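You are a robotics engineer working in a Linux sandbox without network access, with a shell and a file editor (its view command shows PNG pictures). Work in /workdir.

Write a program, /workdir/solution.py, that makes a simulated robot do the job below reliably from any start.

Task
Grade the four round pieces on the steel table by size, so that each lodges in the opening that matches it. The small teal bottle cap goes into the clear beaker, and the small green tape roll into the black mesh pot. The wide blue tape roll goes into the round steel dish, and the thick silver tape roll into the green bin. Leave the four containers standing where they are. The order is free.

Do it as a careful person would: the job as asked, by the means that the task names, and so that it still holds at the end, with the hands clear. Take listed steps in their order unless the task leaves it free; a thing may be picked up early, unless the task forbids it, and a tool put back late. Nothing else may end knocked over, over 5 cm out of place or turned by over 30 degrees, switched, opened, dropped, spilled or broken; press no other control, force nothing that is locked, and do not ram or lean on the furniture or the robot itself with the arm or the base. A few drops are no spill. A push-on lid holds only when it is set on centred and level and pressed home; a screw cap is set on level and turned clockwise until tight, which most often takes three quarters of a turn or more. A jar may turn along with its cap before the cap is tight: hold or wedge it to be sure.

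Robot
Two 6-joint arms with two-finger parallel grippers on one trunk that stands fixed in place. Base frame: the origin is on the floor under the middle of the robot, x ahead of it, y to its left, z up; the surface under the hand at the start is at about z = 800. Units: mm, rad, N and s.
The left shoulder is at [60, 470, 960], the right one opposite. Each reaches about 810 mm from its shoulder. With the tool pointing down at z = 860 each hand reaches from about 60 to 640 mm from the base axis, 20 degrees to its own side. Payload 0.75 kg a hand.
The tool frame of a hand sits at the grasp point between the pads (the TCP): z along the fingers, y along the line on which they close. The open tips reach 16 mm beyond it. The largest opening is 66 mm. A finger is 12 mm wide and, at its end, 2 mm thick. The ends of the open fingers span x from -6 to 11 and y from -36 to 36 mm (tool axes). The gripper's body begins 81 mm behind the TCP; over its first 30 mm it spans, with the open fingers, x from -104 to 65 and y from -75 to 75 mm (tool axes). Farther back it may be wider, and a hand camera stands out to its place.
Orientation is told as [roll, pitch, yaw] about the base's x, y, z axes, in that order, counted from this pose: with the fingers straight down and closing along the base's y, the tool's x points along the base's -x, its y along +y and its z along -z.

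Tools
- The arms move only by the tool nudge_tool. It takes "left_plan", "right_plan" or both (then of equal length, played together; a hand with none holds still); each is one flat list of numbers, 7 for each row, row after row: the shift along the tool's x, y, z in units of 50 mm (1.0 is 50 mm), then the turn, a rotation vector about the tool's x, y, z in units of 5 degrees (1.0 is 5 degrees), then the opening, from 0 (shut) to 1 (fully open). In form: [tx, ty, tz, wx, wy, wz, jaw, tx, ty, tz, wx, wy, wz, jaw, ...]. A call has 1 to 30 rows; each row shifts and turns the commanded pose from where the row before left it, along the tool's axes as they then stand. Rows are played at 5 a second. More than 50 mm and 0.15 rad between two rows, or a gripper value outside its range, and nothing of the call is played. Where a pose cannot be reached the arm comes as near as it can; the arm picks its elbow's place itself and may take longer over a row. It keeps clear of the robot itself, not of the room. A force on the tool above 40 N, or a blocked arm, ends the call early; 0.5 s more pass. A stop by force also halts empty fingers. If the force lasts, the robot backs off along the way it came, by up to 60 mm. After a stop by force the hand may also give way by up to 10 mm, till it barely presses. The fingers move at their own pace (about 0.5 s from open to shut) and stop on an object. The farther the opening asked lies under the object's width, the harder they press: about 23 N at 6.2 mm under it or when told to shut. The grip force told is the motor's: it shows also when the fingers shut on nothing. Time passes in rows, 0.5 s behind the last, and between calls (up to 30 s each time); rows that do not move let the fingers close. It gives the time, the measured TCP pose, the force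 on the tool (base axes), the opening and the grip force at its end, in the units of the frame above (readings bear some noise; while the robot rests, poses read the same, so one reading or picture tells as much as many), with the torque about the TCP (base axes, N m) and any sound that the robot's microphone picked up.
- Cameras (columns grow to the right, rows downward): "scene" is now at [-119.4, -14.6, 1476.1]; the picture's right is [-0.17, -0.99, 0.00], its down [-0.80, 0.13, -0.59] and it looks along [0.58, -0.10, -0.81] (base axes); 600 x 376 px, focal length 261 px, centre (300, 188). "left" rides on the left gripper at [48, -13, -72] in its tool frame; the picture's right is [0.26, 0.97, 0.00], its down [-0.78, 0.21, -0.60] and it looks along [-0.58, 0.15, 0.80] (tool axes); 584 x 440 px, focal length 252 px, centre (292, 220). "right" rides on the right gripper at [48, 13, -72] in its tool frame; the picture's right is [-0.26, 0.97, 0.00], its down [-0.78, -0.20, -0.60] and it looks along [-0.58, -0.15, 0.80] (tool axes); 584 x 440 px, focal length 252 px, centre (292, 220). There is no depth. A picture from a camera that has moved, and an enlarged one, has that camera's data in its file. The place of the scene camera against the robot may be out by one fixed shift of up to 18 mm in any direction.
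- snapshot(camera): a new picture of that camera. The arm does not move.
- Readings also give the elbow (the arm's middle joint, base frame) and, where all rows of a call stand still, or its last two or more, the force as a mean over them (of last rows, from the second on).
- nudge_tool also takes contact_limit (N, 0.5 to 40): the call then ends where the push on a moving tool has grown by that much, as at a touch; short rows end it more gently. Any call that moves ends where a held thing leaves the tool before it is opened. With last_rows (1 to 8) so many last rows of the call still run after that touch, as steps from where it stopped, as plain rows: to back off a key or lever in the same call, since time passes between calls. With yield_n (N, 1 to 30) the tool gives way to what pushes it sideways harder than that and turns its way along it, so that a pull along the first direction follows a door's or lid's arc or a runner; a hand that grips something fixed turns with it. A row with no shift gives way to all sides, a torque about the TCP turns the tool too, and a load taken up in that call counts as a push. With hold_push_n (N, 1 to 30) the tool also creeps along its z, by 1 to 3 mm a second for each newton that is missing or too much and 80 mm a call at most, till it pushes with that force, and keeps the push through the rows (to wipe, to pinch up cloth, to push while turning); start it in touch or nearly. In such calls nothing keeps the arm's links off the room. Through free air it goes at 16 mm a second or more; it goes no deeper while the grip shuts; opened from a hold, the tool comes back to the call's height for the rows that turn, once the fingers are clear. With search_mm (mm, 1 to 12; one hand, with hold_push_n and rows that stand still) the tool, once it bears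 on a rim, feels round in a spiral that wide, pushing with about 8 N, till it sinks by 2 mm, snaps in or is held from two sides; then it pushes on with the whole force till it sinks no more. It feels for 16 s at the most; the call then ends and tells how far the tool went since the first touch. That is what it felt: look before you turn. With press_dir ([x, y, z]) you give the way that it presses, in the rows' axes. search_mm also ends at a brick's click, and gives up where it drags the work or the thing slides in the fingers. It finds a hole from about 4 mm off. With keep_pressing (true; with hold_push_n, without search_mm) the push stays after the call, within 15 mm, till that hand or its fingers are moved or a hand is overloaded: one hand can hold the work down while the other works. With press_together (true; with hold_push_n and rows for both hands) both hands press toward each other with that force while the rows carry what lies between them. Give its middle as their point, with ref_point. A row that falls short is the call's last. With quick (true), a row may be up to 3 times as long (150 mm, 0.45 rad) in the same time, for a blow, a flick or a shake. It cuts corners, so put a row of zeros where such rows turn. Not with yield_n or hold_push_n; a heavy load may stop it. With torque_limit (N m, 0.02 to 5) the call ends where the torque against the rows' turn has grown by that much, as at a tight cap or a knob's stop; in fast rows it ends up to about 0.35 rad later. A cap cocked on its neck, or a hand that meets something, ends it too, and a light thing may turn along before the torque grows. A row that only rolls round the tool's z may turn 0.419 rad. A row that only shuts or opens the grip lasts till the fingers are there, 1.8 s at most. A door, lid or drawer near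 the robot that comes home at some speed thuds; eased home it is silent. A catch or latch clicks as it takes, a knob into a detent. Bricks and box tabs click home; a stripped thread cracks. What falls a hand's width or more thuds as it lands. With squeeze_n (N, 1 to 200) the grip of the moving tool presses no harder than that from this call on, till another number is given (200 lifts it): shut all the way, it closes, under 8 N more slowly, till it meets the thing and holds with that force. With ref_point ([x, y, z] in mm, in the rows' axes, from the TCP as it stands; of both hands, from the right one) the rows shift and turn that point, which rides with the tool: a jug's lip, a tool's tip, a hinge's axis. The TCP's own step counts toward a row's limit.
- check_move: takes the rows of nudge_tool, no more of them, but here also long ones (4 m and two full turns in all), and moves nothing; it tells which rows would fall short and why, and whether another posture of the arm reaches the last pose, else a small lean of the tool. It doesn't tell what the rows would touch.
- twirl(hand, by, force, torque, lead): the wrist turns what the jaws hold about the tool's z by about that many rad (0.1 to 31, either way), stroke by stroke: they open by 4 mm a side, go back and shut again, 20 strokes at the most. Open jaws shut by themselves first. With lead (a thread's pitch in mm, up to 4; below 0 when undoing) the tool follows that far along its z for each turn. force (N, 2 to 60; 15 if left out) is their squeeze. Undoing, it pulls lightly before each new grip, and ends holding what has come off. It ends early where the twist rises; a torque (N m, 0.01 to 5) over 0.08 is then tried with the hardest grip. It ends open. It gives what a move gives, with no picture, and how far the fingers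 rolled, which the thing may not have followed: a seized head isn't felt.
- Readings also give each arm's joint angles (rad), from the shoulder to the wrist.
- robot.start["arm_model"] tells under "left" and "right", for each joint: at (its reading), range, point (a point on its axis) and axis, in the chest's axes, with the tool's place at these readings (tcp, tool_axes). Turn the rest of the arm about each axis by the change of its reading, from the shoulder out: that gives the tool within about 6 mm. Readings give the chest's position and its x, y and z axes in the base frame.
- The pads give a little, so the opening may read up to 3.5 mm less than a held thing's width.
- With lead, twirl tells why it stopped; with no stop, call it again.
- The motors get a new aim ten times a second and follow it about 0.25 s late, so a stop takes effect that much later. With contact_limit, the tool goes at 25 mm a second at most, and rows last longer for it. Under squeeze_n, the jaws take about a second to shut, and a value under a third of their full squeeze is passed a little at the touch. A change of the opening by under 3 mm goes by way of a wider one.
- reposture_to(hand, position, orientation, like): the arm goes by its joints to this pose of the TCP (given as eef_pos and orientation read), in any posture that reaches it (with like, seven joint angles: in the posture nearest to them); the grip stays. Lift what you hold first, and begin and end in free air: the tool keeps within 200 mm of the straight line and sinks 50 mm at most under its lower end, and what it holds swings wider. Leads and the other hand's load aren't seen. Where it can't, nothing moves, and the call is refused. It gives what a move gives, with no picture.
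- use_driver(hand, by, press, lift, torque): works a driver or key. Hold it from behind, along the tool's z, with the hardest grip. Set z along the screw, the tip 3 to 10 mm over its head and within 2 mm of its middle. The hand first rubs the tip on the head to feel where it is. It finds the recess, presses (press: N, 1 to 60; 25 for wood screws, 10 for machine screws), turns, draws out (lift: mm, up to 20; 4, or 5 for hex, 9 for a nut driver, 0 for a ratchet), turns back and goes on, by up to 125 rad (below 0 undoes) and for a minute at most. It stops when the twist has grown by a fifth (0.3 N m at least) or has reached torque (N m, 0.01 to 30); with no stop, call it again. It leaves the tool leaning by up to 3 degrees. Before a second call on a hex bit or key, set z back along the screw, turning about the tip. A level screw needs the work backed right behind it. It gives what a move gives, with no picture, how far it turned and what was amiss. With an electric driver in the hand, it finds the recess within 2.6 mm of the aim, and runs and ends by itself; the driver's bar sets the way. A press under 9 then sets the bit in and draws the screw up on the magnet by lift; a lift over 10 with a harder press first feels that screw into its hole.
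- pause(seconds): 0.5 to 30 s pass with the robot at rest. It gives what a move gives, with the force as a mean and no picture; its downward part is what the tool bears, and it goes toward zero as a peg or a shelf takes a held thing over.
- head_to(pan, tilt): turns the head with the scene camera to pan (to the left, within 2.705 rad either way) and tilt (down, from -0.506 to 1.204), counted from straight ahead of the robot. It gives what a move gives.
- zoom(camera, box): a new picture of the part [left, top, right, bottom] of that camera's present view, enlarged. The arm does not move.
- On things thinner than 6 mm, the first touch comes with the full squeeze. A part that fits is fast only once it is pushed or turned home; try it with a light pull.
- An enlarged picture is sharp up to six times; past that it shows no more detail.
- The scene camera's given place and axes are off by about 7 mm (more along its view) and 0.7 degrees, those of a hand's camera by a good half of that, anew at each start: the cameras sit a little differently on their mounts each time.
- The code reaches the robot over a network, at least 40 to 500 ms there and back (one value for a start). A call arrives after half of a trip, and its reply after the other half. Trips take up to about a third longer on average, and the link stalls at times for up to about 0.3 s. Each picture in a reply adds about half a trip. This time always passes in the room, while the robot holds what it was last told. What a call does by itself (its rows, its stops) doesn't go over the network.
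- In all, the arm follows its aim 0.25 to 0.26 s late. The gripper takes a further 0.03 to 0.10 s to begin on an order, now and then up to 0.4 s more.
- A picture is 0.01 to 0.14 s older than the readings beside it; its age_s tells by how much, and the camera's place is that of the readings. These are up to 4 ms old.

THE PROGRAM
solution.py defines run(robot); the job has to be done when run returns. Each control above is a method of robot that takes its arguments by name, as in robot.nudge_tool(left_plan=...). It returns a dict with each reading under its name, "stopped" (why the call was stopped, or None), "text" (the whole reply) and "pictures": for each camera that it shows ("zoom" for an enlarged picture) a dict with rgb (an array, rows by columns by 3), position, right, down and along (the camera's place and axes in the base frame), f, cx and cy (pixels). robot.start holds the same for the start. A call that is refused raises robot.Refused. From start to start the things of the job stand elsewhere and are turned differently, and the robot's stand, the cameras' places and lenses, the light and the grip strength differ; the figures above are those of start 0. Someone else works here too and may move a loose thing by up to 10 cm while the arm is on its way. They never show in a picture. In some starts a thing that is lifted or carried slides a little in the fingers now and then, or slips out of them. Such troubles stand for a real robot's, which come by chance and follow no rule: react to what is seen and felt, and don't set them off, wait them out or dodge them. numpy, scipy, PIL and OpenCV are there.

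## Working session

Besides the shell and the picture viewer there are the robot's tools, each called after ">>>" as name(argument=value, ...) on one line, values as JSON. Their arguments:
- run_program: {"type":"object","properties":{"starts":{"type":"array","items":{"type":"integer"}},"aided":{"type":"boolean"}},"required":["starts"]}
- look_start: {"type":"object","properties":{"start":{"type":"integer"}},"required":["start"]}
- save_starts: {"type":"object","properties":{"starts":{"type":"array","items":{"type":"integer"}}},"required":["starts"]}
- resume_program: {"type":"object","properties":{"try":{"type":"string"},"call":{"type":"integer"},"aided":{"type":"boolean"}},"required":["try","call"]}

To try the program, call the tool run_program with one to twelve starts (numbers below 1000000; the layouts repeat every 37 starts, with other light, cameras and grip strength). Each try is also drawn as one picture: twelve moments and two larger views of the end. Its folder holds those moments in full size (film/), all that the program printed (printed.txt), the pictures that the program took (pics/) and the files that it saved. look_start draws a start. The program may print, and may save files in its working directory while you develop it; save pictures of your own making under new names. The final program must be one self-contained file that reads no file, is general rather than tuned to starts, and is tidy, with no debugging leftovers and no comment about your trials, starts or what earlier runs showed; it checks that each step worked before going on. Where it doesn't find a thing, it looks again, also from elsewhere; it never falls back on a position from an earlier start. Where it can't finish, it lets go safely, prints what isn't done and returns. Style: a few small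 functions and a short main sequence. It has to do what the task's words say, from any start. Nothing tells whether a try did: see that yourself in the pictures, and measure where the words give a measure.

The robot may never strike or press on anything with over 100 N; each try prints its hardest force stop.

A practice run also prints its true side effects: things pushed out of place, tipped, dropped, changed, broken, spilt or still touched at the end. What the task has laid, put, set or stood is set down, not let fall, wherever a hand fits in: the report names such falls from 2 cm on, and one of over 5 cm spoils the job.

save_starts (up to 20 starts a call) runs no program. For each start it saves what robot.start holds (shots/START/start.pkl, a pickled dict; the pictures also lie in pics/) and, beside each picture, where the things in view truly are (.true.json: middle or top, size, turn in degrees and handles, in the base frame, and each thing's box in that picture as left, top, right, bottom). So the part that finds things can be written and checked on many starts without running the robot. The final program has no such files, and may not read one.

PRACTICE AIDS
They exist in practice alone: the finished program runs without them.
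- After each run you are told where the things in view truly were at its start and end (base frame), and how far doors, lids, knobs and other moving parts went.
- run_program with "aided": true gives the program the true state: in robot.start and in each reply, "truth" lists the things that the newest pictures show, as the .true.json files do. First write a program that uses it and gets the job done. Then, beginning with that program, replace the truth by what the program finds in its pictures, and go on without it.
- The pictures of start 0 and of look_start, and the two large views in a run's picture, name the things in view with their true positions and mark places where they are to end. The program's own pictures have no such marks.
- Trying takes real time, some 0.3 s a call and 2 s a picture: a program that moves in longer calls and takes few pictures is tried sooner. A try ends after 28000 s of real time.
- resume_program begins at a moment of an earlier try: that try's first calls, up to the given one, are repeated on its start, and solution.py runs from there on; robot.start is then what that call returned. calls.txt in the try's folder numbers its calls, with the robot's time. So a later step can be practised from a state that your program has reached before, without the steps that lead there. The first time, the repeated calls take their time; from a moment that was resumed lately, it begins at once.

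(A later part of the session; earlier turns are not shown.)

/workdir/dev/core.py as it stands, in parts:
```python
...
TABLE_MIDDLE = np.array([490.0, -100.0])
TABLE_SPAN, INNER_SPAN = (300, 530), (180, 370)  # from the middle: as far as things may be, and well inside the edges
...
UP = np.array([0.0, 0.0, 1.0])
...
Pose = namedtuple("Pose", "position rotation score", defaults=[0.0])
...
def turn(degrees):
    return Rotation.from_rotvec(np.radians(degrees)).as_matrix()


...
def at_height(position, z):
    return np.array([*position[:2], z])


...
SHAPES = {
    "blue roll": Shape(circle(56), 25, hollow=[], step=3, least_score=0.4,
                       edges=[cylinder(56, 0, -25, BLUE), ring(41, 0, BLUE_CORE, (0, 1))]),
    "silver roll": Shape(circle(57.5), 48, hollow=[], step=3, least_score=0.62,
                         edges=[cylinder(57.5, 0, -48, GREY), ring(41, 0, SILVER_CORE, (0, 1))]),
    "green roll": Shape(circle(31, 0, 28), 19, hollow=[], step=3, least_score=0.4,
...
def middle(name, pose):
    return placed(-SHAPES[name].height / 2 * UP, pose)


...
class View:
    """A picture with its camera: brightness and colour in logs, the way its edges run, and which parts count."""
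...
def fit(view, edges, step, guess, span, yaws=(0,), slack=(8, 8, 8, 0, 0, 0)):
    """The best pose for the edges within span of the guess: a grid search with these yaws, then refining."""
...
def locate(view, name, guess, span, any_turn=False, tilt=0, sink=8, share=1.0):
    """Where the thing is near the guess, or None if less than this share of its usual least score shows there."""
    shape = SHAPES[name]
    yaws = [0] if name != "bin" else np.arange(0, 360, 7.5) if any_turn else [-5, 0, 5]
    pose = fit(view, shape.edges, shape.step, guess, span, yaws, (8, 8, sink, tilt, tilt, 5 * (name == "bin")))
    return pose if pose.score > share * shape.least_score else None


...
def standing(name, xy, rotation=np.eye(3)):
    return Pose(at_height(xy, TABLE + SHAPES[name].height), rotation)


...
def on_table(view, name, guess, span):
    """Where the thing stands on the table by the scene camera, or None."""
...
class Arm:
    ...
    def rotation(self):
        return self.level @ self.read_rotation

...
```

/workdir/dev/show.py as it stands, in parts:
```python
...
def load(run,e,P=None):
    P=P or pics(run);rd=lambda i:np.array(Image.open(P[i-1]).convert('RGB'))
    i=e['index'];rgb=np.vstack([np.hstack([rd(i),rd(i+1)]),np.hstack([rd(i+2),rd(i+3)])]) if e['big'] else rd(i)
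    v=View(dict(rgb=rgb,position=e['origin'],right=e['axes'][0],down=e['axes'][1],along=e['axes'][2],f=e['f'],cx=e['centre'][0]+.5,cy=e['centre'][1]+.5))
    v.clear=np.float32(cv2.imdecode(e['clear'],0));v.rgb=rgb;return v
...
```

>>> run_program(starts=[1024,1025,1026,1027,1028,1029,1030,1031,1032,1033,1034,1035])

```text
start 1024: the program ran to its end; ended at 317 s after 194 calls; force stops 0; side effects: none; picture: runs/035_start1024/film.png
truly, at the start (base frame, mm): lid middle [320.0, 120.0, 812.0], turned -90.0 degrees; lab beaker middle [433.0, 258.0, 847.0], turned 101.0 degrees; insulating tape middle [307.0, 22.0, 809.0], turned 53.0 degrees; pen pot middle [412.0, 25.0, 849.0], turned 103.0 degrees; masking tape middle [320.0, 260.0, 812.0], turned -90.0 degrees; steel parts dish middle [600.0, 205.0, 821.0], turned 146.0 degrees; duct tape middle [321.0, -176.0, 824.0], turned 166.0 degrees; green parts bin middle [480.0, -190.0, 862.0], turned 0.0 degrees
truly, at the end (base frame, mm): lid middle [433.0, 260.0, 816.0], turned -36.0 degrees; lab beaker middle [433.0, 258.0, 847.0], turned 101.0 degrees; insulating tape middle [408.0, 22.0, 813.0], turned 98.0 degrees; pen pot middle [412.0, 25.0, 849.0], turned 103.0 degrees; masking tape middle [593.0, 206.0, 826.0], turned -100.0 degrees; steel parts dish middle [597.0, 203.0, 821.0], turned 146.0 degrees; duct tape middle [470.0, -223.0, 828.0], turned 88.0 degrees; green parts bin middle [480.0, -190.0, 862.0], turned 0.0 degrees
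Setback: the blue roll is no longer under the hand.

start 1025: the program ran to its end; ended at 268 s after 180 calls; force stops 0; side effects: none; picture: runs/035_start1025/film.png
truly, at the start (base frame, mm): lid middle [350.0, -24.0, 812.0], turned -90.0 degrees; lab beaker middle [474.0, -18.0, 847.0], turned -98.0 degrees; insulating tape middle [327.0, -172.0, 809.0], turned 139.0 degrees; pen pot middle [481.0, -139.0, 849.0], turned -45.0 degrees; masking tape middle [317.0, 90.0, 812.0], turned 5.0 degrees; steel parts dish middle [529.0, 145.0, 821.0], turned 49.0 degrees; duct tape middle [321.0, -311.0, 824.0], turned 163.0 degrees; green parts bin middle [547.0, -410.0, 862.0], turned 19.0 degrees
truly, at the end (base frame, mm): lab beaker middle [469.0, -19.0, 847.0], turned -98.0 degrees; insulating tape middle [481.0, -135.0, 813.0], turned 63.0 degrees; pen pot middle [478.0, -136.0, 849.0], turned -43.0 degrees; masking tape middle [530.0, 145.0, 826.0], turned 28.0 degrees; steel parts dish middle [528.0, 144.0, 821.0], turned 50.0 degrees; duct tape middle [557.0, -438.0, 828.0], turned 144.0 degrees; green parts bin middle [547.0, -410.0, 862.0], turned 19.0 degrees

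start 1026: the program ran to its end; ended at 316 s after 192 calls; force stops 0; side effects: none; picture: runs/035_start1026/film.png
truly, at the start (base frame, mm): lid middle [350.0, -36.0, 812.0], turned -90.0 degrees; lab beaker middle [565.0, -125.0, 847.0], turned 179.0 degrees; insulating tape middle [306.0, -178.0, 809.0], turned 55.0 degrees; pen pot middle [466.0, -166.0, 849.0], turned 169.0 degrees; masking tape middle [336.0, 158.0, 812.0], turned 12.0 degrees; steel parts dish middle [591.0, 111.0, 821.0], turned 159.0 degrees; duct tape middle [339.0, -462.0, 824.0], turned -174.0 degrees; green parts bin middle [609.0, -437.0, 862.0], turned -143.0 degrees
truly, at the end (base frame, mm): lab beaker middle [564.0, -123.0, 847.0], turned 179.0 degrees; insulating tape middle [471.0, -166.0, 813.0], turned -5.0 degrees; pen pot middle [468.0, -166.0, 849.0], turned 169.0 degrees; masking tape middle [591.0, 114.0, 826.0], turned -31.0 degrees; steel parts dish middle [591.0, 111.0, 821.0], turned 159.0 degrees; duct tape middle [611.0, -439.0, 828.0], turned -157.0 degrees; green parts bin middle [609.0, -437.0, 862.0], turned -143.0 degrees
Setback: the blue roll is no longer under the hand.

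start 1027: the program ran to its end; ended at 305 s after 178 calls; force stops 0; side effects: none; picture: runs/035_start1027/film.png
truly, at the start (base frame, mm): lid middle [350.0, 48.0, 812.0], turned -90.0 degrees; lab beaker middle [441.0, 76.0, 847.0], turned -1.0 degrees; insulating tape middle [336.0, -31.0, 809.0], turned 153.0 degrees; pen pot middle [530.0, -72.0, 849.0], turned 95.0 degrees; masking tape middle [420.0, 251.0, 812.0], turned 178.0 degrees; steel parts dish middle [623.0, 239.0, 821.0], turned -168.0 degrees; duct tape middle [352.0, -207.0, 824.0], turned -95.0 degrees; green parts bin middle [628.0, -330.0, 862.0], turned -138.0 degrees
truly, at the end (base frame, mm): lid middle [452.0, 76.0, 816.0], turned -96.0 degrees; lab beaker middle [441.0, 76.0, 847.0], turned -1.0 degrees; insulating tape middle [531.0, -72.0, 813.0], turned 32.0 degrees; pen pot middle [531.0, -75.0, 849.0], turned 92.0 degrees; masking tape middle [626.0, 235.0, 826.0], turned 176.0 degrees; steel parts dish middle [621.0, 238.0, 821.0], turned -168.0 degrees; duct tape middle [631.0, -340.0, 828.0], turned -123.0 degrees; green parts bin middle [628.0, -330.0, 862.0], turned -138.0 degrees

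start 1028: the program ran to its end; ended at 332 s after 188 calls; force stops 0; side effects: none; picture: runs/035_start1028/film.png
truly, at the start (base frame, mm): lid middle [400.0, -25.0, 812.0], turned -90.0 degrees; lab beaker middle [586.0, -29.0, 847.0], turned -122.0 degrees; insulating tape middle [459.0, -131.0, 809.0], turned 129.0 degrees; pen pot middle [558.0, -142.0, 849.0], turned -176.0 degrees; masking tape middle [373.0, 131.0, 812.0], turned -108.0 degrees; steel parts dish middle [633.0, 150.0, 821.0], turned 54.0 degrees; duct tape middle [365.0, -375.0, 824.0], turned 176.0 degrees; green parts bin middle [599.0, -461.0, 862.0], turned -5.0 degrees
truly, at the end (base frame, mm): lab beaker middle [586.0, -32.0, 847.0], turned -121.0 degrees; insulating tape middle [558.0, -141.0, 813.0], turned 30.0 degrees; pen pot middle [558.0, -142.0, 849.0], turned -176.0 degrees; masking tape middle [631.0, 148.0, 826.0], turned -116.0 degrees; steel parts dish middle [631.0, 149.0, 821.0], turned 55.0 degrees; duct tape middle [594.0, -494.0, 828.0], turned 130.0 degrees; green parts bin middle [599.0, -461.0, 862.0], turned -5.0 degrees

start 1029: the program ran to its end; ended at 248 s after 168 calls; force stops 0; side effects: none; picture: runs/035_start1029/film.png
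truly, at the start (base frame, mm): lid middle [300.0, -7.0, 812.0], turned -90.0 degrees; lab beaker middle [451.0, 5.0, 847.0], turned -94.0 degrees; insulating tape middle [288.0, -141.0, 809.0], turned 47.0 degrees; pen pot middle [461.0, -107.0, 849.0], turned -51.0 degrees; masking tape middle [268.0, 221.0, 812.0], turned 86.0 degrees; steel parts dish middle [538.0, 196.0, 821.0], turned 130.0 degrees; duct tape middle [320.0, -418.0, 824.0], turned 172.0 degrees; green parts bin middle [530.0, -426.0, 862.0], turned 82.0 degrees
truly, at the end (base frame, mm): lab beaker middle [452.0, 5.0, 847.0], turned -93.0 degrees; insulating tape middle [459.0, -106.0, 813.0], turned -30.0 degrees; pen pot middle [461.0, -106.0, 849.0], turned -51.0 degrees; masking tape middle [540.0, 198.0, 826.0], turned 21.0 degrees; steel parts dish middle [538.0, 196.0, 821.0], turned 130.0 degrees; duct tape middle [571.0, -429.0, 828.0], turned -115.0 degrees; green parts bin middle [530.0, -426.0, 862.0], turned 82.0 degrees

start 1030: the program ran to its end; ended at 295 s after 174 calls; force stops 0; side effects: none; picture: runs/035_start1030/film.png
truly, at the start (base frame, mm): lid middle [350.0, -58.0, 812.0], turned -90.0 degrees; lab beaker middle [586.0, -58.0, 847.0], turned -24.0 degrees; insulating tape middle [343.0, -221.0, 809.0], turned -5.0 degrees; pen pot middle [451.0, -150.0, 849.0], turned -84.0 degrees; masking tape middle [327.0, 190.0, 812.0], turned -39.0 degrees; steel parts dish middle [557.0, 218.0, 821.0], turned -62.0 degrees; duct tape middle [362.0, -360.0, 824.0], turned 91.0 degrees; green parts bin middle [581.0, -465.0, 862.0], turned 10.0 degrees
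truly, at the end (base frame, mm): lab beaker middle [585.0, -59.0, 847.0], turned -25.0 degrees; insulating tape middle [451.0, -150.0, 813.0], turned -52.0 degrees; pen pot middle [451.0, -150.0, 849.0], turned -84.0 degrees; masking tape middle [557.0, 220.0, 826.0], turned -89.0 degrees; steel parts dish middle [556.0, 218.0, 821.0], turned -62.0 degrees; duct tape middle [578.0, -466.0, 828.0], turned 59.0 degrees; green parts bin middle [581.0, -465.0, 862.0], turned 10.0 degrees

start 1031: the program ran to its end; ended at 241 s after 168 calls; force stops 0; side effects: none; picture: runs/035_start1031/film.png
truly, at the start (base frame, mm): lid middle [400.0, 33.0, 812.0], turned -90.0 degrees; lab beaker middle [575.0, 67.0, 847.0], turned -179.0 degrees; insulating tape middle [349.0, -79.0, 809.0], turned 156.0 degrees; pen pot middle [578.0, -49.0, 849.0], turned -176.0 degrees; masking tape middle [426.0, 270.0, 812.0], turned 111.0 degrees; steel parts dish middle [619.0, 227.0, 821.0], turned -166.0 degrees; duct tape middle [368.0, -388.0, 824.0], turned -171.0 degrees; green parts bin middle [584.0, -421.0, 862.0], turned -138.0 degrees
truly, at the end (base frame, mm): lid middle [580.0, 61.0, 816.0], turned -93.0 degrees; lab beaker middle [575.0, 67.0, 847.0], turned -180.0 degrees; insulating tape middle [577.0, -45.0, 813.0], turned 64.0 degrees; pen pot middle [577.0, -47.0, 849.0], turned -175.0 degrees; masking tape middle [622.0, 231.0, 826.0], turned 118.0 degrees; steel parts dish middle [619.0, 227.0, 821.0], turned -166.0 degrees; duct tape middle [608.0, -455.0, 828.0], turned -172.0 degrees; green parts bin middle [584.0, -421.0, 862.0], turned -138.0 degrees

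start 1032: the program ran to its end; ended at 270 s after 194 calls; force stops 0; side effects: none; picture: runs/035_start1032/film.png
truly, at the start (base frame, mm): lid middle [300.0, -20.0, 812.0], turned -90.0 degrees; lab beaker middle [506.0, -39.0, 847.0], turned 6.0 degrees; insulating tape middle [270.0, -125.0, 809.0], turned 88.0 degrees; pen pot middle [395.0, -108.0, 849.0], turned -174.0 degrees; masking tape middle [311.0, 185.0, 812.0], turned -139.0 degrees; steel parts dish middle [570.0, 162.0, 821.0], turned 139.0 degrees; duct tape middle [289.0, -303.0, 824.0], turned -80.0 degrees; green parts bin middle [493.0, -318.0, 862.0], turned -172.0 degrees
truly, at the end (base frame, mm): lab beaker middle [506.0, -39.0, 847.0], turned 6.0 degrees; insulating tape middle [397.0, -104.0, 813.0], turned 7.0 degrees; pen pot middle [396.0, -107.0, 849.0], turned -173.0 degrees; masking tape middle [567.0, 166.0, 826.0], turned -136.0 degrees; steel parts dish middle [570.0, 162.0, 821.0], turned 139.0 degrees; duct tape middle [495.0, -352.0, 828.0], turned -111.0 degrees; green parts bin middle [493.0, -318.0, 862.0], turned -171.0 degrees
Setback: the green roll is no longer under the hand.

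start 1033: the program ran to its end; ended at 281 s after 176 calls; force stops 0; side effects: none; picture: runs/035_start1033/film.png
truly, at the start (base frame, mm): lid middle [383.0, 70.0, 812.0], turned -90.0 degrees; lab beaker middle [503.0, 82.0, 847.0], turned -90.0 degrees; insulating tape middle [360.0, -118.0, 809.0], turned 37.0 degrees; pen pot middle [547.0, -30.0, 849.0], turned -114.0 degrees; masking tape middle [362.0, 208.0, 812.0], turned -136.0 degrees; steel parts dish middle [641.0, 171.0, 821.0], turned -8.0 degrees; duct tape middle [346.0, -350.0, 824.0], turned 71.0 degrees; green parts bin middle [529.0, -318.0, 862.0], turned 2.0 degrees
truly, at the end (base frame, mm): lid middle [509.0, 74.0, 816.0], turned -79.0 degrees; lab beaker middle [503.0, 81.0, 847.0], turned -90.0 degrees; insulating tape middle [550.0, -27.0, 813.0], turned -29.0 degrees; pen pot middle [549.0, -29.0, 849.0], turned -114.0 degrees; masking tape middle [640.0, 167.0, 826.0], turned -175.0 degrees; steel parts dish middle [640.0, 170.0, 821.0], turned -8.0 degrees; duct tape middle [531.0, -352.0, 828.0], turned 38.0 degrees; green parts bin middle [529.0, -318.0, 862.0], turned 2.0 degrees

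start 1034: the program ran to its end; ended at 343 s after 184 calls; force stops 0; side effects: none; picture: runs/035_start1034/film.png
truly, at the start (base frame, mm): lid middle [300.0, 28.0, 812.0], turned -90.0 degrees; lab beaker middle [541.0, 26.0, 847.0], turned 40.0 degrees; insulating tape middle [252.0, -135.0, 809.0], turned -13.0 degrees; pen pot middle [400.0, -70.0, 849.0], turned -25.0 degrees; masking tape middle [284.0, 243.0, 812.0], turned 34.0 degrees; steel parts dish middle [553.0, 253.0, 821.0], turned 1.0 degrees; duct tape middle [289.0, -422.0, 824.0], turned -32.0 degrees; green parts bin middle [487.0, -280.0, 862.0], turned -6.0 degrees
truly, at the end (base frame, mm): lid middle [550.0, 20.0, 816.0], turned -68.0 degrees; lab beaker middle [542.0, 28.0, 847.0], turned 39.0 degrees; insulating tape middle [403.0, -72.0, 813.0], turned -112.0 degrees; pen pot middle [401.0, -74.0, 849.0], turned -26.0 degrees; masking tape middle [555.0, 256.0, 826.0], turned 8.0 degrees; steel parts dish middle [553.0, 253.0, 821.0], turned 1.0 degrees; duct tape middle [492.0, -314.0, 828.0], turned -47.0 degrees; green parts bin middle [487.0, -280.0, 862.0], turned -6.0 degrees
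Setback: the silver roll is no longer under the hand.

start 1035: the program ran to its end; ended at 311 s after 193 calls; force stops 0; side effects: none; picture: runs/035_start1035/film.png
truly, at the start (base frame, mm): lid middle [300.0, -89.0, 812.0], turned -90.0 degrees; lab beaker middle [431.0, -39.0, 847.0], turned -14.0 degrees; insulating tape middle [294.0, -176.0, 809.0], turned -178.0 degrees; pen pot middle [460.0, -216.0, 849.0], turned -95.0 degrees; masking tape middle [298.0, 102.0, 812.0], turned -39.0 degrees; steel parts dish middle [527.0, 178.0, 821.0], turned 122.0 degrees; duct tape middle [275.0, -417.0, 824.0], turned 66.0 degrees; green parts bin middle [529.0, -421.0, 862.0], turned -7.0 degrees
truly, at the end (base frame, mm): lab beaker middle [432.0, -38.0, 847.0], turned -14.0 degrees; insulating tape middle [459.0, -217.0, 835.0], turned 141.0 degrees; pen pot middle [460.0, -215.0, 849.0], turned -95.0 degrees; masking tape middle [530.0, 180.0, 826.0], turned -63.0 degrees; steel parts dish middle [527.0, 178.0, 821.0], turned 122.0 degrees; duct tape middle [524.0, -452.0, 828.0], turned 47.0 degrees; green parts bin middle [529.0, -421.0, 862.0], turned -7.0 degrees
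Setback: the silver roll is no longer under the hand.
```

```bash
cd /workdir; cat dev/endcheck.py; python3 dev/endcheck.py 035_start1025:469:-19 035_start1026:564:-123 035_start1028:586:-32 035_start1029:452:5 035_start1030:585:-59 035_start1032:506:-39 035_start1035:432:-38 026_start33:506:-39 026_start36:431:-39
```

```text
import sys,glob,json,numpy as np,cv2
from PIL import Image
ims=[]
for a in sys.argv[1:]:
    run,x,y=a.split(':');P=sorted(glob.glob('/workdir/runs/%s/pics/*.png'%run))
    if not P[-1].endswith('zoom.png'):
        f=P[-1];im=np.array(Image.open(f).convert('RGB'))[:300,140:440];im=cv2.resize(im,(300,300))
    else:
        rd=lambda f:np.array(Image.open(f).convert('RGB'))
        M=np.vstack([np.hstack([rd(P[-4]),rd(P[-3])]),np.hstack([rd(P[-2]),rd(P[-1])])])
        c=json.load(open(P[-4][:-4]+'.json'));c=c.get('camera',c) if 'position' not in c else c
        l=(np.array([float(x),float(y),845])-c['position'])@np.array([c['right'],c['down'],c['along']]).T
        u,v=int(c['cx']+c['f']*l[0]/l[2]),int(c['cy']+c['f']*l[1]/l[2])
        im=cv2.resize(M[v-90:v+90,u-90:u+90],(300,300),interpolation=cv2.INTER_CUBIC)
    im=im.copy();cv2.putText(im,run,(3,292),0,.5,(255,0,0),1);ims.append(im)
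Image.fromarray(np.hstack(ims)).save('/tmp/a.png')
```

View /tmp/a.png

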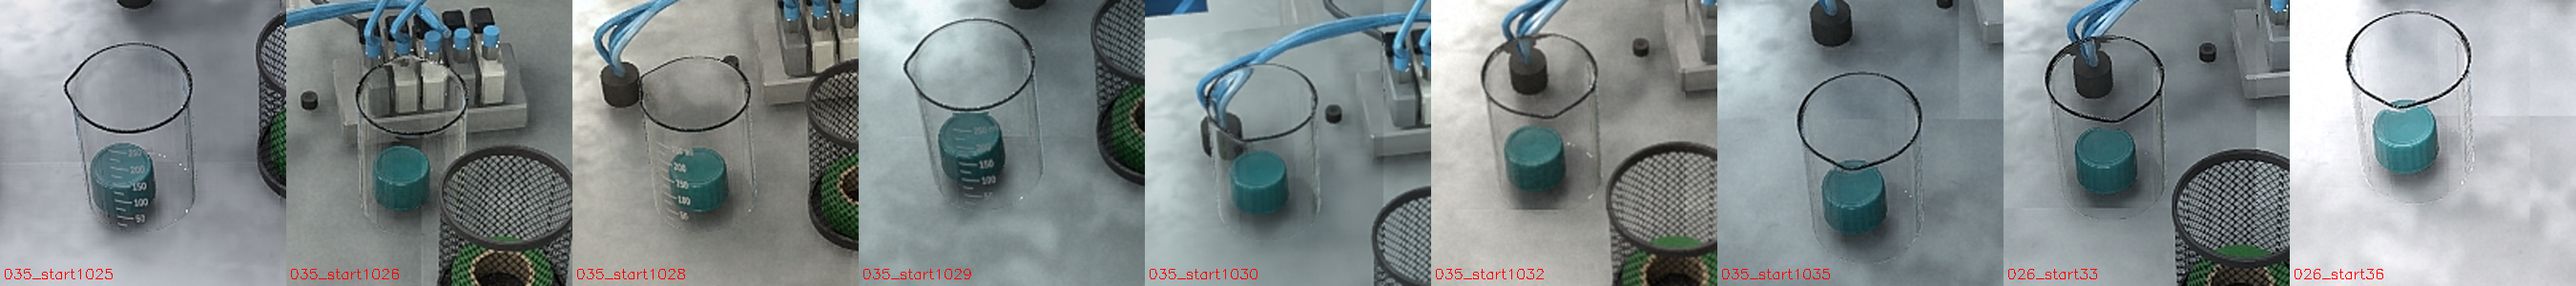

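```bash
cd /workdir/dev; cat > surveys.py <<'E'
"""Positions of the things in each scene survey of a run (offline)."""
import sys,glob,json
from PIL import Image
from core import *
import core
def cam(f):
    c=json.load(open(f[:-4]+'.json'));return c.get('camera',c) if 'position' not in c else c
for arg in sys.argv[1:]:
    run,*names=arg.split(':')
    P=[f for f in sorted(glob.glob('/workdir/runs/%s/pics/*zoom.png'%run))]
    out={n:[] for n in names}
    for i in range(0,len(P),4):
        rd=lambda f:np.array(Image.open(f).convert('RGB'))
        M=np.vstack([np.hstack([rd(P[i]),rd(P[i+1])]),np.hstack([rd(P[i+2]),rd(P[i+3])])])
        view=View(dict(cam(P[i]),rgb=M))
        for n in names:
            p=on_table(view,n,standing(n,TABLE_MIDDLE),TABLE_SPAN)
            out[n].append(None if p is None else tuple(int(v) for v in p.position[:2]))
    for n in names: print(run,n,*out[n])
E
python3 surveys.py "035_start1024:blue roll" "035_start1026:blue roll" "035_start1032:green roll" "035_start1034:silver roll" "035_start1035:silver roll"
```

```text
035_start1024 blue roll (313, 260) (313, 260) (313, 260) (337, 316) None (596, 215) (596, 215) (596, 215)
035_start1026 blue roll (331, 171) (331, 171) (331, 171) (359, 225) None (604, 129) (604, 129) (604, 129)
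035_start1032 green roll (284, -108) (285, -108) (284, -108) (285, -108) (285, -108) (295, -162) (414, -87) (414, -87)
035_start1034 silver roll (307, -426) (344, -513) None None None None None None
035_start1035 silver roll (257, -407) (345, -388) None None None None None None
```

>>> run_program(starts=[999,1000,1001,1002,1003,1004,1005,1006,1007,1008,1009,1010])

```text
start 999: the program ran to its end; ended at 263 s after 177 calls; force stops 0; side effects: none; picture: runs/036_start999/film.png
truly, at the start (base frame, mm): lid middle [400.0, -81.0, 812.0], turned -90.0 degrees; lab beaker middle [506.0, -71.0, 847.0], turned 103.0 degrees; insulating tape middle [406.0, -177.0, 809.0], turned 131.0 degrees; pen pot middle [606.0, -190.0, 849.0], turned 35.0 degrees; masking tape middle [395.0, 94.0, 812.0], turned 62.0 degrees; steel parts dish middle [593.0, 181.0, 821.0], turned 38.0 degrees; duct tape middle [416.0, -307.0, 824.0], turned 14.0 degrees; green parts bin middle [655.0, -456.0, 862.0], turned -27.0 degrees
truly, at the end (base frame, mm): lab beaker middle [506.0, -70.0, 847.0], turned 103.0 degrees; insulating tape middle [609.0, -188.0, 813.0], turned 38.0 degrees; pen pot middle [606.0, -190.0, 849.0], turned 35.0 degrees; masking tape middle [594.0, 182.0, 826.0], turned 67.0 degrees; steel parts dish middle [593.0, 181.0, 821.0], turned 38.0 degrees; duct tape middle [645.0, -459.0, 828.0], turned -24.0 degrees; green parts bin middle [655.0, -456.0, 862.0], turned -27.0 degrees

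start 1000: the program ran to its end; ended at 415 s after 254 calls; force stops 0; side effects: none; picture: runs/036_start1000/film.png
truly, at the start (base frame, mm): lid middle [400.0, 10.0, 812.0], turned -90.0 degrees; lab beaker middle [591.0, 21.0, 847.0], turned -61.0 degrees; insulating tape middle [411.0, -223.0, 809.0], turned -121.0 degrees; pen pot middle [507.0, -96.0, 849.0], turned 175.0 degrees; masking tape middle [410.0, 134.0, 812.0], turned -92.0 degrees; steel parts dish middle [635.0, 227.0, 821.0], turned 23.0 degrees; duct tape middle [382.0, -411.0, 824.0], turned -44.0 degrees; green parts bin middle [615.0, -391.0, 862.0], turned 169.0 degrees
truly, at the end (base frame, mm): lab beaker middle [589.0, 18.0, 847.0], turned -60.0 degrees; insulating tape middle [510.0, -93.0, 813.0], turned 141.0 degrees; pen pot middle [509.0, -96.0, 849.0], turned 175.0 degrees; masking tape middle [636.0, 230.0, 826.0], turned -82.0 degrees; steel parts dish middle [635.0, 227.0, 821.0], turned 23.0 degrees; duct tape middle [617.0, -427.0, 828.0], turned -65.0 degrees; green parts bin middle [615.0, -391.0, 862.0], turned 169.0 degrees
Setback: the silver roll slipped out of the fingers.
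Giving up: the cap is nowhere to be seen.
Not done: the cap was not seen in the beaker.

start 1001: the program ran to its end; ended at 245 s after 177 calls; force stops 0; side effects: none; picture: runs/036_start1001/film.png
truly, at the start (base frame, mm): lid middle [350.0, 39.0, 812.0], turned -90.0 degrees; lab beaker middle [562.0, 58.0, 847.0], turned 171.0 degrees; insulating tape middle [381.0, -165.0, 809.0], turned -63.0 degrees; pen pot middle [514.0, -60.0, 849.0], turned -64.0 degrees; masking tape middle [336.0, 280.0, 812.0], turned 129.0 degrees; steel parts dish middle [542.0, 250.0, 821.0], turned -60.0 degrees; duct tape middle [354.0, -299.0, 824.0], turned -85.0 degrees; green parts bin middle [611.0, -336.0, 862.0], turned -177.0 degrees
truly, at the end (base frame, mm): lid middle [567.0, 51.0, 816.0], turned -68.0 degrees; lab beaker middle [562.0, 58.0, 847.0], turned 171.0 degrees; insulating tape middle [519.0, -56.0, 813.0], turned -156.0 degrees; pen pot middle [516.0, -59.0, 849.0], turned -65.0 degrees; masking tape middle [546.0, 252.0, 826.0], turned 110.0 degrees; steel parts dish middle [542.0, 250.0, 821.0], turned -59.0 degrees; duct tape middle [611.0, -346.0, 828.0], turned -96.0 degrees; green parts bin middle [611.0, -336.0, 862.0], turned -177.0 degrees

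start 1002: the program ran to its end; ended at 230 s after 162 calls; force stops 0; side effects: none; picture: runs/036_start1002/film.png
truly, at the start (base frame, mm): lid middle [350.0, -71.0, 812.0], turned -90.0 degrees; lab beaker middle [456.0, -78.0, 847.0], turned 141.0 degrees; insulating tape middle [370.0, -212.0, 809.0], turned 137.0 degrees; pen pot middle [540.0, -195.0, 849.0], turned 1.0 degrees; masking tape middle [348.0, 115.0, 812.0], turned 63.0 degrees; steel parts dish middle [566.0, 177.0, 821.0], turned -18.0 degrees; duct tape middle [336.0, -518.0, 824.0], turned 1.0 degrees; green parts bin middle [571.0, -346.0, 862.0], turned -102.0 degrees
truly, at the end (base frame, mm): lab beaker middle [457.0, -79.0, 847.0], turned 141.0 degrees; insulating tape middle [540.0, -193.0, 813.0], turned 106.0 degrees; pen pot middle [540.0, -192.0, 849.0], turned 0.0 degrees; masking tape middle [567.0, 176.0, 826.0], turned 84.0 degrees; steel parts dish middle [564.0, 175.0, 821.0], turned -18.0 degrees; duct tape middle [572.0, -344.0, 828.0], turned 90.0 degrees; green parts bin middle [571.0, -346.0, 862.0], turned -102.0 degrees

start 1003: the program ran to its end; ended at 338 s after 181 calls; force stops 0; side effects: none; picture: runs/036_start1003/film.png
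truly, at the start (base frame, mm): lid middle [300.0, 22.0, 812.0], turned -90.0 degrees; lab beaker middle [419.0, 77.0, 847.0], turned -4.0 degrees; insulating tape middle [319.0, -75.0, 809.0], turned -133.0 degrees; pen pot middle [510.0, -62.0, 849.0], turned 93.0 degrees; masking tape middle [326.0, 309.0, 812.0], turned -71.0 degrees; steel parts dish middle [562.0, 115.0, 821.0], turned -13.0 degrees; duct tape middle [285.0, -336.0, 824.0], turned 70.0 degrees; green parts bin middle [531.0, -388.0, 862.0], turned 76.0 degrees
truly, at the end (base frame, mm): lid middle [421.0, 75.0, 816.0], turned -61.0 degrees; lab beaker middle [420.0, 76.0, 847.0], turned -3.0 degrees; insulating tape middle [498.0, 11.0, 813.0], turned -67.0 degrees; pen pot middle [495.0, 11.0, 849.0], turned 95.0 degrees; masking tape middle [561.0, 118.0, 826.0], turned -136.0 degrees; steel parts dish middle [562.0, 115.0, 821.0], turned -13.0 degrees; duct tape middle [540.0, -394.0, 828.0], turned 114.0 degrees; green parts bin middle [531.0, -388.0, 862.0], turned 76.0 degrees
Setback: the right hand does not find the pot where it was seen.

start 1004: the program ran to its end; ended at 256 s after 190 calls; force stops 0; side effects: none; picture: runs/036_start1004/film.png
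truly, at the start (base frame, mm): lid middle [350.0, 97.0, 812.0], turned -90.0 degrees; lab beaker middle [480.0, -29.0, 847.0], turned 113.0 degrees; insulating tape middle [347.0, -58.0, 809.0], turned -163.0 degrees; pen pot middle [590.0, 5.0, 849.0], turned 6.0 degrees; masking tape middle [341.0, 253.0, 812.0], turned -168.0 degrees; steel parts dish middle [586.0, 249.0, 821.0], turned -88.0 degrees; duct tape middle [347.0, -259.0, 824.0], turned -43.0 degrees; green parts bin middle [521.0, -254.0, 862.0], turned -1.0 degrees
truly, at the end (base frame, mm): lid middle [486.0, -35.0, 816.0], turned -90.0 degrees; lab beaker middle [478.0, -29.0, 847.0], turned 114.0 degrees; insulating tape middle [592.0, 8.0, 813.0], turned 143.0 degrees; pen pot middle [590.0, 5.0, 849.0], turned 4.0 degrees; masking tape middle [583.0, 255.0, 826.0], turned -152.0 degrees; steel parts dish middle [586.0, 249.0, 821.0], turned -88.0 degrees; duct tape middle [520.0, -288.0, 828.0], turned -95.0 degrees; green parts bin middle [521.0, -254.0, 862.0], turned -1.0 degrees

start 1005: the program ran to its end; ended at 297 s after 175 calls; force stops 0; side effects: none; picture: runs/036_start1005/film.png
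truly, at the start (base frame, mm): lid middle [350.0, -87.0, 812.0], turned -90.0 degrees; lab beaker middle [597.0, -63.0, 847.0], turned -2.0 degrees; insulating tape middle [350.0, -165.0, 809.0], turned 107.0 degrees; pen pot middle [524.0, -280.0, 849.0], turned 102.0 degrees; masking tape middle [323.0, 48.0, 812.0], turned -173.0 degrees; steel parts dish middle [542.0, 115.0, 821.0], turned -174.0 degrees; duct tape middle [339.0, -333.0, 824.0], turned 51.0 degrees; green parts bin middle [573.0, -498.0, 862.0], turned 99.0 degrees
truly, at the end (base frame, mm): lab beaker middle [596.0, -62.0, 847.0], turned -3.0 degrees; insulating tape middle [528.0, -280.0, 813.0], turned 9.0 degrees; pen pot middle [524.0, -279.0, 849.0], turned 102.0 degrees; masking tape middle [542.0, 115.0, 826.0], turned -167.0 degrees; steel parts dish middle [542.0, 115.0, 821.0], turned -174.0 degrees; duct tape middle [566.0, -494.0, 828.0], turned 111.0 degrees; green parts bin middle [573.0, -498.0, 862.0], turned 99.0 degrees

start 1006: the program ran to its end; ended at 336 s after 237 calls; force stops 0; side effects: none; picture: runs/036_start1006/film.png
truly, at the start (base frame, mm): lid middle [350.0, 22.0, 812.0], turned -90.0 degrees; lab beaker middle [460.0, 78.0, 847.0], turned 82.0 degrees; insulating tape middle [319.0, -95.0, 809.0], turned 68.0 degrees; pen pot middle [552.0, -65.0, 849.0], turned 174.0 degrees; masking tape middle [389.0, 241.0, 812.0], turned -161.0 degrees; steel parts dish middle [633.0, 187.0, 821.0], turned 84.0 degrees; duct tape middle [330.0, -386.0, 824.0], turned -103.0 degrees; green parts bin middle [629.0, -350.0, 862.0], turned 63.0 degrees
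truly, at the end (base frame, mm): lid middle [465.0, 71.0, 816.0], turned -81.0 degrees; lab beaker middle [460.0, 77.0, 847.0], turned 82.0 degrees; insulating tape middle [556.0, -60.0, 813.0], turned -38.0 degrees; pen pot middle [555.0, -60.0, 849.0], turned 174.0 degrees; masking tape middle [634.0, 185.0, 826.0], turned 145.0 degrees; steel parts dish middle [632.0, 187.0, 821.0], turned 84.0 degrees; duct tape middle [634.0, -353.0, 828.0], turned -118.0 degrees; green parts bin middle [629.0, -350.0, 862.0], turned 63.0 degrees
Setback: the silver roll slipped out of the fingers.
Setback: the blue roll slipped out of the fingers.
Setback: the left hand was stopped on its way.

start 1007: the program ran to its end; ended at 278 s after 194 calls; force stops 0; side effects: none; picture: runs/036_start1007/film.png
truly, at the start (base frame, mm): lid middle [350.0, 30.0, 812.0], turned -90.0 degrees; lab beaker middle [467.0, 51.0, 847.0], turned -93.0 degrees; insulating tape middle [345.0, -131.0, 809.0], turned -145.0 degrees; pen pot middle [544.0, -57.0, 849.0], turned 102.0 degrees; masking tape middle [326.0, 196.0, 812.0], turned -137.0 degrees; steel parts dish middle [620.0, 176.0, 821.0], turned 73.0 degrees; duct tape middle [329.0, -248.0, 824.0], turned -1.0 degrees; green parts bin middle [509.0, -405.0, 862.0], turned -180.0 degrees
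truly, at the end (base frame, mm): lid middle [474.0, 41.0, 816.0], turned -79.0 degrees; lab beaker middle [466.0, 51.0, 847.0], turned -93.0 degrees; insulating tape middle [545.0, -57.0, 813.0], turned 105.0 degrees; pen pot middle [548.0, -58.0, 849.0], turned 102.0 degrees; masking tape middle [618.0, 181.0, 826.0], turned -149.0 degrees; steel parts dish middle [620.0, 176.0, 821.0], turned 73.0 degrees; duct tape middle [517.0, -404.0, 828.0], turned -50.0 degrees; green parts bin middle [509.0, -405.0, 862.0], turned -180.0 degrees
Setback: the blue roll is no longer under the hand.

start 1008: the program ran to its end; ended at 327 s after 214 calls; force stops 0; side effects: none; picture: runs/036_start1008/film.png
truly, at the start (base frame, mm): lid middle [350.0, 161.0, 812.0], turned -90.0 degrees; lab beaker middle [470.0, 173.0, 847.0], turned -90.0 degrees; insulating tape middle [357.0, -19.0, 809.0], turned -46.0 degrees; pen pot middle [477.0, 75.0, 849.0], turned 2.0 degrees; masking tape middle [335.0, 301.0, 812.0], turned 98.0 degrees; steel parts dish middle [499.0, 312.0, 821.0], turned -85.0 degrees; duct tape middle [324.0, -185.0, 824.0], turned 24.0 degrees; green parts bin middle [516.0, -168.0, 862.0], turned 10.0 degrees
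truly, at the end (base frame, mm): lid middle [475.0, 170.0, 816.0], turned -96.0 degrees; lab beaker middle [470.0, 173.0, 847.0], turned -90.0 degrees; insulating tape middle [480.0, 71.0, 813.0], turned 61.0 degrees; pen pot middle [477.0, 75.0, 849.0], turned 2.0 degrees; masking tape middle [496.0, 313.0, 826.0], turned 114.0 degrees; steel parts dish middle [499.0, 312.0, 821.0], turned -85.0 degrees; duct tape middle [515.0, -201.0, 828.0], turned -32.0 degrees; green parts bin middle [516.0, -168.0, 862.0], turned 10.0 degrees
Setback: something is in the way over the pot.

start 1009: the program ran to its end; ended at 367 s after 224 calls; force stops 0; side effects: none; picture: runs/036_start1009/film.png
truly, at the start (base frame, mm): lid middle [350.0, -1.0, 812.0], turned -90.0 degrees; lab beaker middle [597.0, 20.0, 847.0], turned -32.0 degrees; insulating tape middle [340.0, -111.0, 809.0], turned 125.0 degrees; pen pot middle [452.0, -31.0, 849.0], turned -106.0 degrees; masking tape middle [422.0, 140.0, 812.0], turned 145.0 degrees; steel parts dish middle [621.0, 255.0, 821.0], turned 5.0 degrees; duct tape middle [373.0, -446.0, 824.0], turned -172.0 degrees; green parts bin middle [624.0, -350.0, 862.0], turned -89.0 degrees
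truly, at the end (base frame, mm): lab beaker middle [580.0, -1.0, 847.0], turned -32.0 degrees; insulating tape middle [454.0, -29.0, 813.0], turned 64.0 degrees; pen pot middle [453.0, -31.0, 849.0], turned -106.0 degrees; masking tape middle [621.0, 253.0, 826.0], turned 155.0 degrees; steel parts dish middle [620.0, 254.0, 821.0], turned 5.0 degrees; duct tape middle [624.0, -348.0, 828.0], turned -106.0 degrees; green parts bin middle [624.0, -350.0, 862.0], turned -89.0 degrees
Giving up: the cap is nowhere to be seen.
Not done: the cap was not seen in the beaker.

start 1010: the program ran to its end; ended at 286 s after 180 calls; force stops 0; side effects: none; picture: runs/036_start1010/film.png
truly, at the start (base frame, mm): lid middle [315.0, 70.0, 812.0], turned -90.0 degrees; lab beaker middle [430.0, 149.0, 847.0], turned -104.0 degrees; insulating tape middle [391.0, -17.0, 809.0], turned -99.0 degrees; pen pot middle [522.0, -30.0, 849.0], turned -5.0 degrees; masking tape middle [311.0, 265.0, 812.0], turned -91.0 degrees; steel parts dish middle [582.0, 235.0, 821.0], turned -102.0 degrees; duct tape middle [315.0, -268.0, 824.0], turned 178.0 degrees; green parts bin middle [524.0, -340.0, 862.0], turned 134.0 degrees
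truly, at the end (base frame, mm): lid middle [431.0, 146.0, 816.0], turned -13.0 degrees; lab beaker middle [431.0, 148.0, 847.0], turned -104.0 degrees; insulating tape middle [520.0, -30.0, 813.0], turned 167.0 degrees; pen pot middle [523.0, -27.0, 849.0], turned -6.0 degrees; masking tape middle [585.0, 234.0, 826.0], turned -86.0 degrees; steel parts dish middle [582.0, 235.0, 821.0], turned -102.0 degrees; duct tape middle [500.0, -374.0, 828.0], turned 92.0 degrees; green parts bin middle [524.0, -340.0, 862.0], turned 134.0 degrees
```

```bash
cd /workdir; for r in 036_start1000 036_start1009; do ls runs/$r/pics | grep png | tail -16 | tr '\n' ' '; echo; done; python3 - <<'E'
import glob,json,numpy as np,cv2
from PIL import Image
rows=[]
for run,x,y in (('036_start1000',589,18),('036_start1009',580,-1)):
    A=sorted(glob.glob('/workdir/runs/%s/pics/*.png'%run))
    P=[f for f in A if f.endswith('zoom.png')]
    rd=lambda f:np.array(Image.open(f).convert('RGB'))
    M=np.vstack([np.hstack([rd(P[-4]),rd(P[-3])]),np.hstack([rd(P[-2]),rd(P[-1])])])
    c=json.load(open(P[-4][:-4]+'.json'));c=c.get('camera',c) if 'position' not in c else c
    l=(np.array([float(x),float(y),845])-c['position'])@np.array([c['right'],c['down'],c['along']]).T
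    u,v=int(c['cx']+c['f']*l[0]/l[2]),int(c['cy']+c['f']*l[1]/l[2])
    ims=[cv2.resize(M[v-90:v+90,u-90:u+90],(440,440),interpolation=cv2.INTER_CUBIC)]
    k=A.index(P[-8]); H=[f for f in A if not f.endswith('zoom.png')]
    before=[f for f in H if f<P[-8]][-1]; after=[f for f in H if f>P[-8]][:2]
    print(before,after)
    ims+= [rd(f) for f in [before]+after]
    rows.append(np.hstack(ims))
Image.fromarray(np.vstack(rows)).save('/tmp/a.png')
E
```

```text
235_zoom.png 237_left.png 242_left.png 245_zoom.png 246_zoom.png 247_zoom.png 248_zoom.png 251_left.png 256_right.png 259_right.png 263_right.png 269_right.png 274_left.png 279_left.png 284_left.png 288_left.png 
203_zoom.png 204_zoom.png 208_left.png 213_left.png 217_zoom.png 218_zoom.png 219_zoom.png 220_zoom.png 225_right.png 230_right.png 234_right.png 237_right.png 242_left.png 247_left.png 253_left.png 257_left.png 
/workdir/runs/036_start1000/pics/221_left.png ['/workdir/runs/036_start1000/pics/237_left.png', '/workdir/runs/036_start1000/pics/242_left.png']
/workdir/runs/036_start1009/pics/191_left.png ['/workdir/runs/036_start1009/pics/208_left.png', '/workdir/runs/036_start1009/pics/213_left.png']
```

View /tmp/a.png

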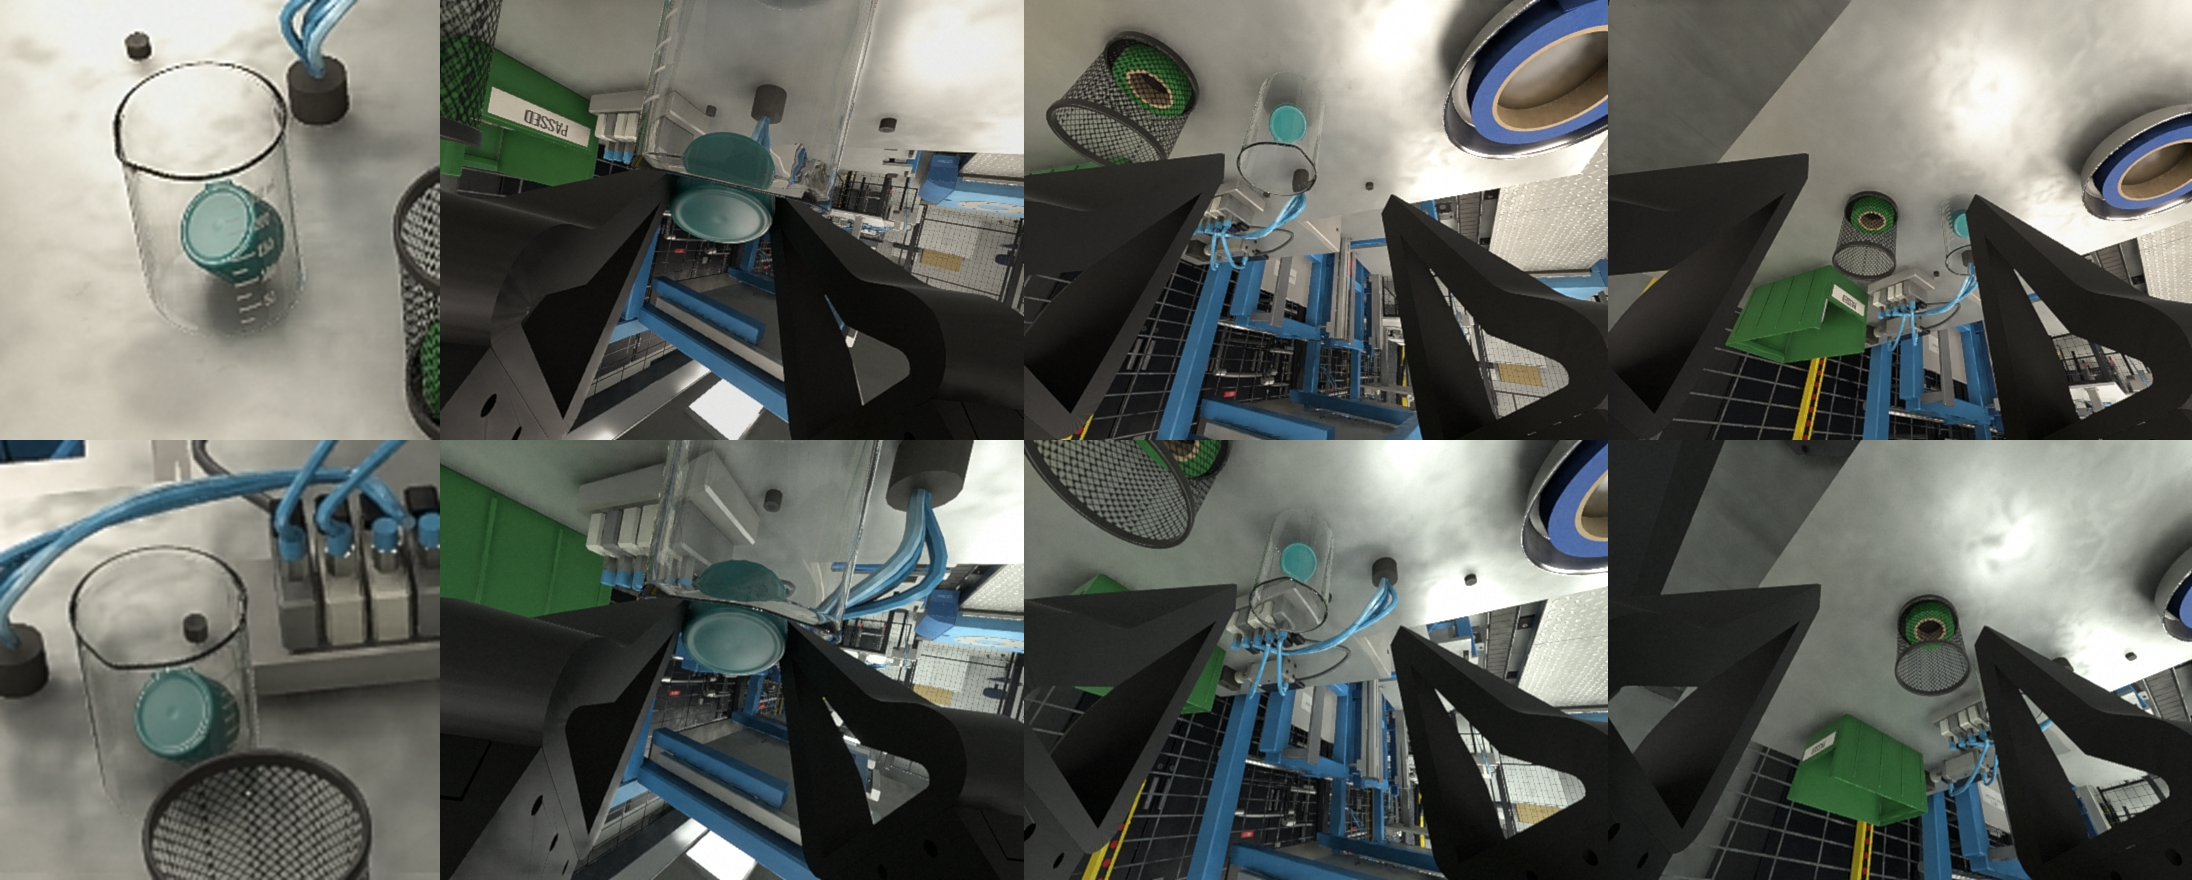

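```bash
cd /workdir/dev; cat > t_tilt.py <<'E'
import glob,json,time
from PIL import Image
from core import *
def cam(f):
    c=json.load(open(f[:-4]+'.json'));return c.get('camera',c) if 'position' not in c else c
rd=lambda f:np.array(Image.open(f).convert('RGB'))
for run,xy,hand in (('036_start1000',(589,18),'237_left'),('036_start1009',(580,-1),'208_left')):
    P=sorted(glob.glob('/workdir/runs/%s/pics/*zoom.png'%run))
    M=np.vstack([np.hstack([rd(P[-4]),rd(P[-3])]),np.hstack([rd(P[-2]),rd(P[-1])])])
    f='/workdir/runs/%s/pics/%s.png'%(run,hand)
    for label,view in (('scene',View(dict(cam(P[-4]),rgb=M))),('hand',View(dict(cam(f),rgb=rd(f))))):
        b=locate(view,'beaker',standing('beaker',np.array(xy,float)),(40,40,0 if label=='scene' else 18))
        print(run,label,'beaker',b.position.round(),round(b.score,2))
        for tilt in (0,30,45,60,90):
            t0=time.time()
            g=Pose(at_height(b.position,b.position[2]-94+30),turn([tilt,0,0]))
            p=fit(view,SHAPES['cap'].edges,4,g,(24,24,18),range(0,360,20) if tilt else [0],(8,8,8,12,12,0))
            c=middle('cap',p)-b.position+94*UP
            print('   tilt',tilt,'score %.2f'%p.score,'centre from beaker foot',c.round(),'axis',p.rotation[:,2].round(2),'%.1fs'%(time.time()-t0))
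E
python3 t_tilt.py
```

```text
036_start1000 scene beaker [593.  21. 899.] 0.83
   tilt 0 score 0.49 centre from beaker foot [11. -6. 21.] axis [ 0.28 -0.02  0.96] 0.2s
   tilt 30 score 0.73 centre from beaker foot [12. -5. 20.] axis [-0.39  0.42  0.82] 0.2s
   tilt 45 score 0.72 centre from beaker foot [ 7. -6. 23.] axis [-0.53  0.31  0.78] 0.2s
   tilt 60 score 0.71 centre from beaker foot [ 4. -6. 26.] axis [-0.82 -0.33  0.48] 0.2s
   tilt 90 score 0.71 centre from beaker foot [10. -6. 20.] axis [-0.82 -0.52  0.23] 0.2s
036_start1000 hand beaker [589.  13. 904.] 0.52
   tilt 0 score 0.49 centre from beaker foot [ 26. -23.   4.] axis [-0.01  0.07  1.  ] 0.2s
   tilt 30 score 0.51 centre from beaker foot [ 16. -15.  14.] axis [-0.52  0.36  0.78] 0.2s
   tilt 45 score 0.51 centre from beaker foot [ 16. -14.  17.] axis [-0.62  0.47  0.63] 0.2s
   tilt 60 score 0.50 centre from beaker foot [ 17. -16.  15.] axis [-0.62  0.49  0.62] 0.2s
   tilt 90 score 0.49 centre from beaker foot [ 23. -22.   5.] axis [-0.84  0.55  0.04] 0.2s
036_start1009 scene beaker [559.  21. 898.] 0.81
   tilt 0 score 0.55 centre from beaker foot [ 2. -5. 31.] axis [ 0.18 -0.45  0.88] 0.2s
   tilt 30 score 0.58 centre from beaker foot [ 6. -5. 25.] axis [-0.6   0.17  0.78] 0.2s
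   tilt 45 score 0.60 centre from beaker foot [ 9. -5. 22.] axis [-0.67  0.19  0.72] 0.2s
   tilt 60 score 0.60 centre from beaker foot [14. -5. 17.] axis [-0.74 -0.31  0.59] 0.2s
   tilt 90 score 0.58 centre from beaker foot [15. -4. 16.] axis [-0.87  0.49 -0.09] 0.2sTraceback (most recent call last):
  File "/workdir/dev/t_tilt.py", line 13, in <module>
    print(run,label,'beaker',b.position.round(),round(b.score,2))
                             ^^^^^^^^^^
AttributeError: 'NoneType' object has no attribute 'position'
```

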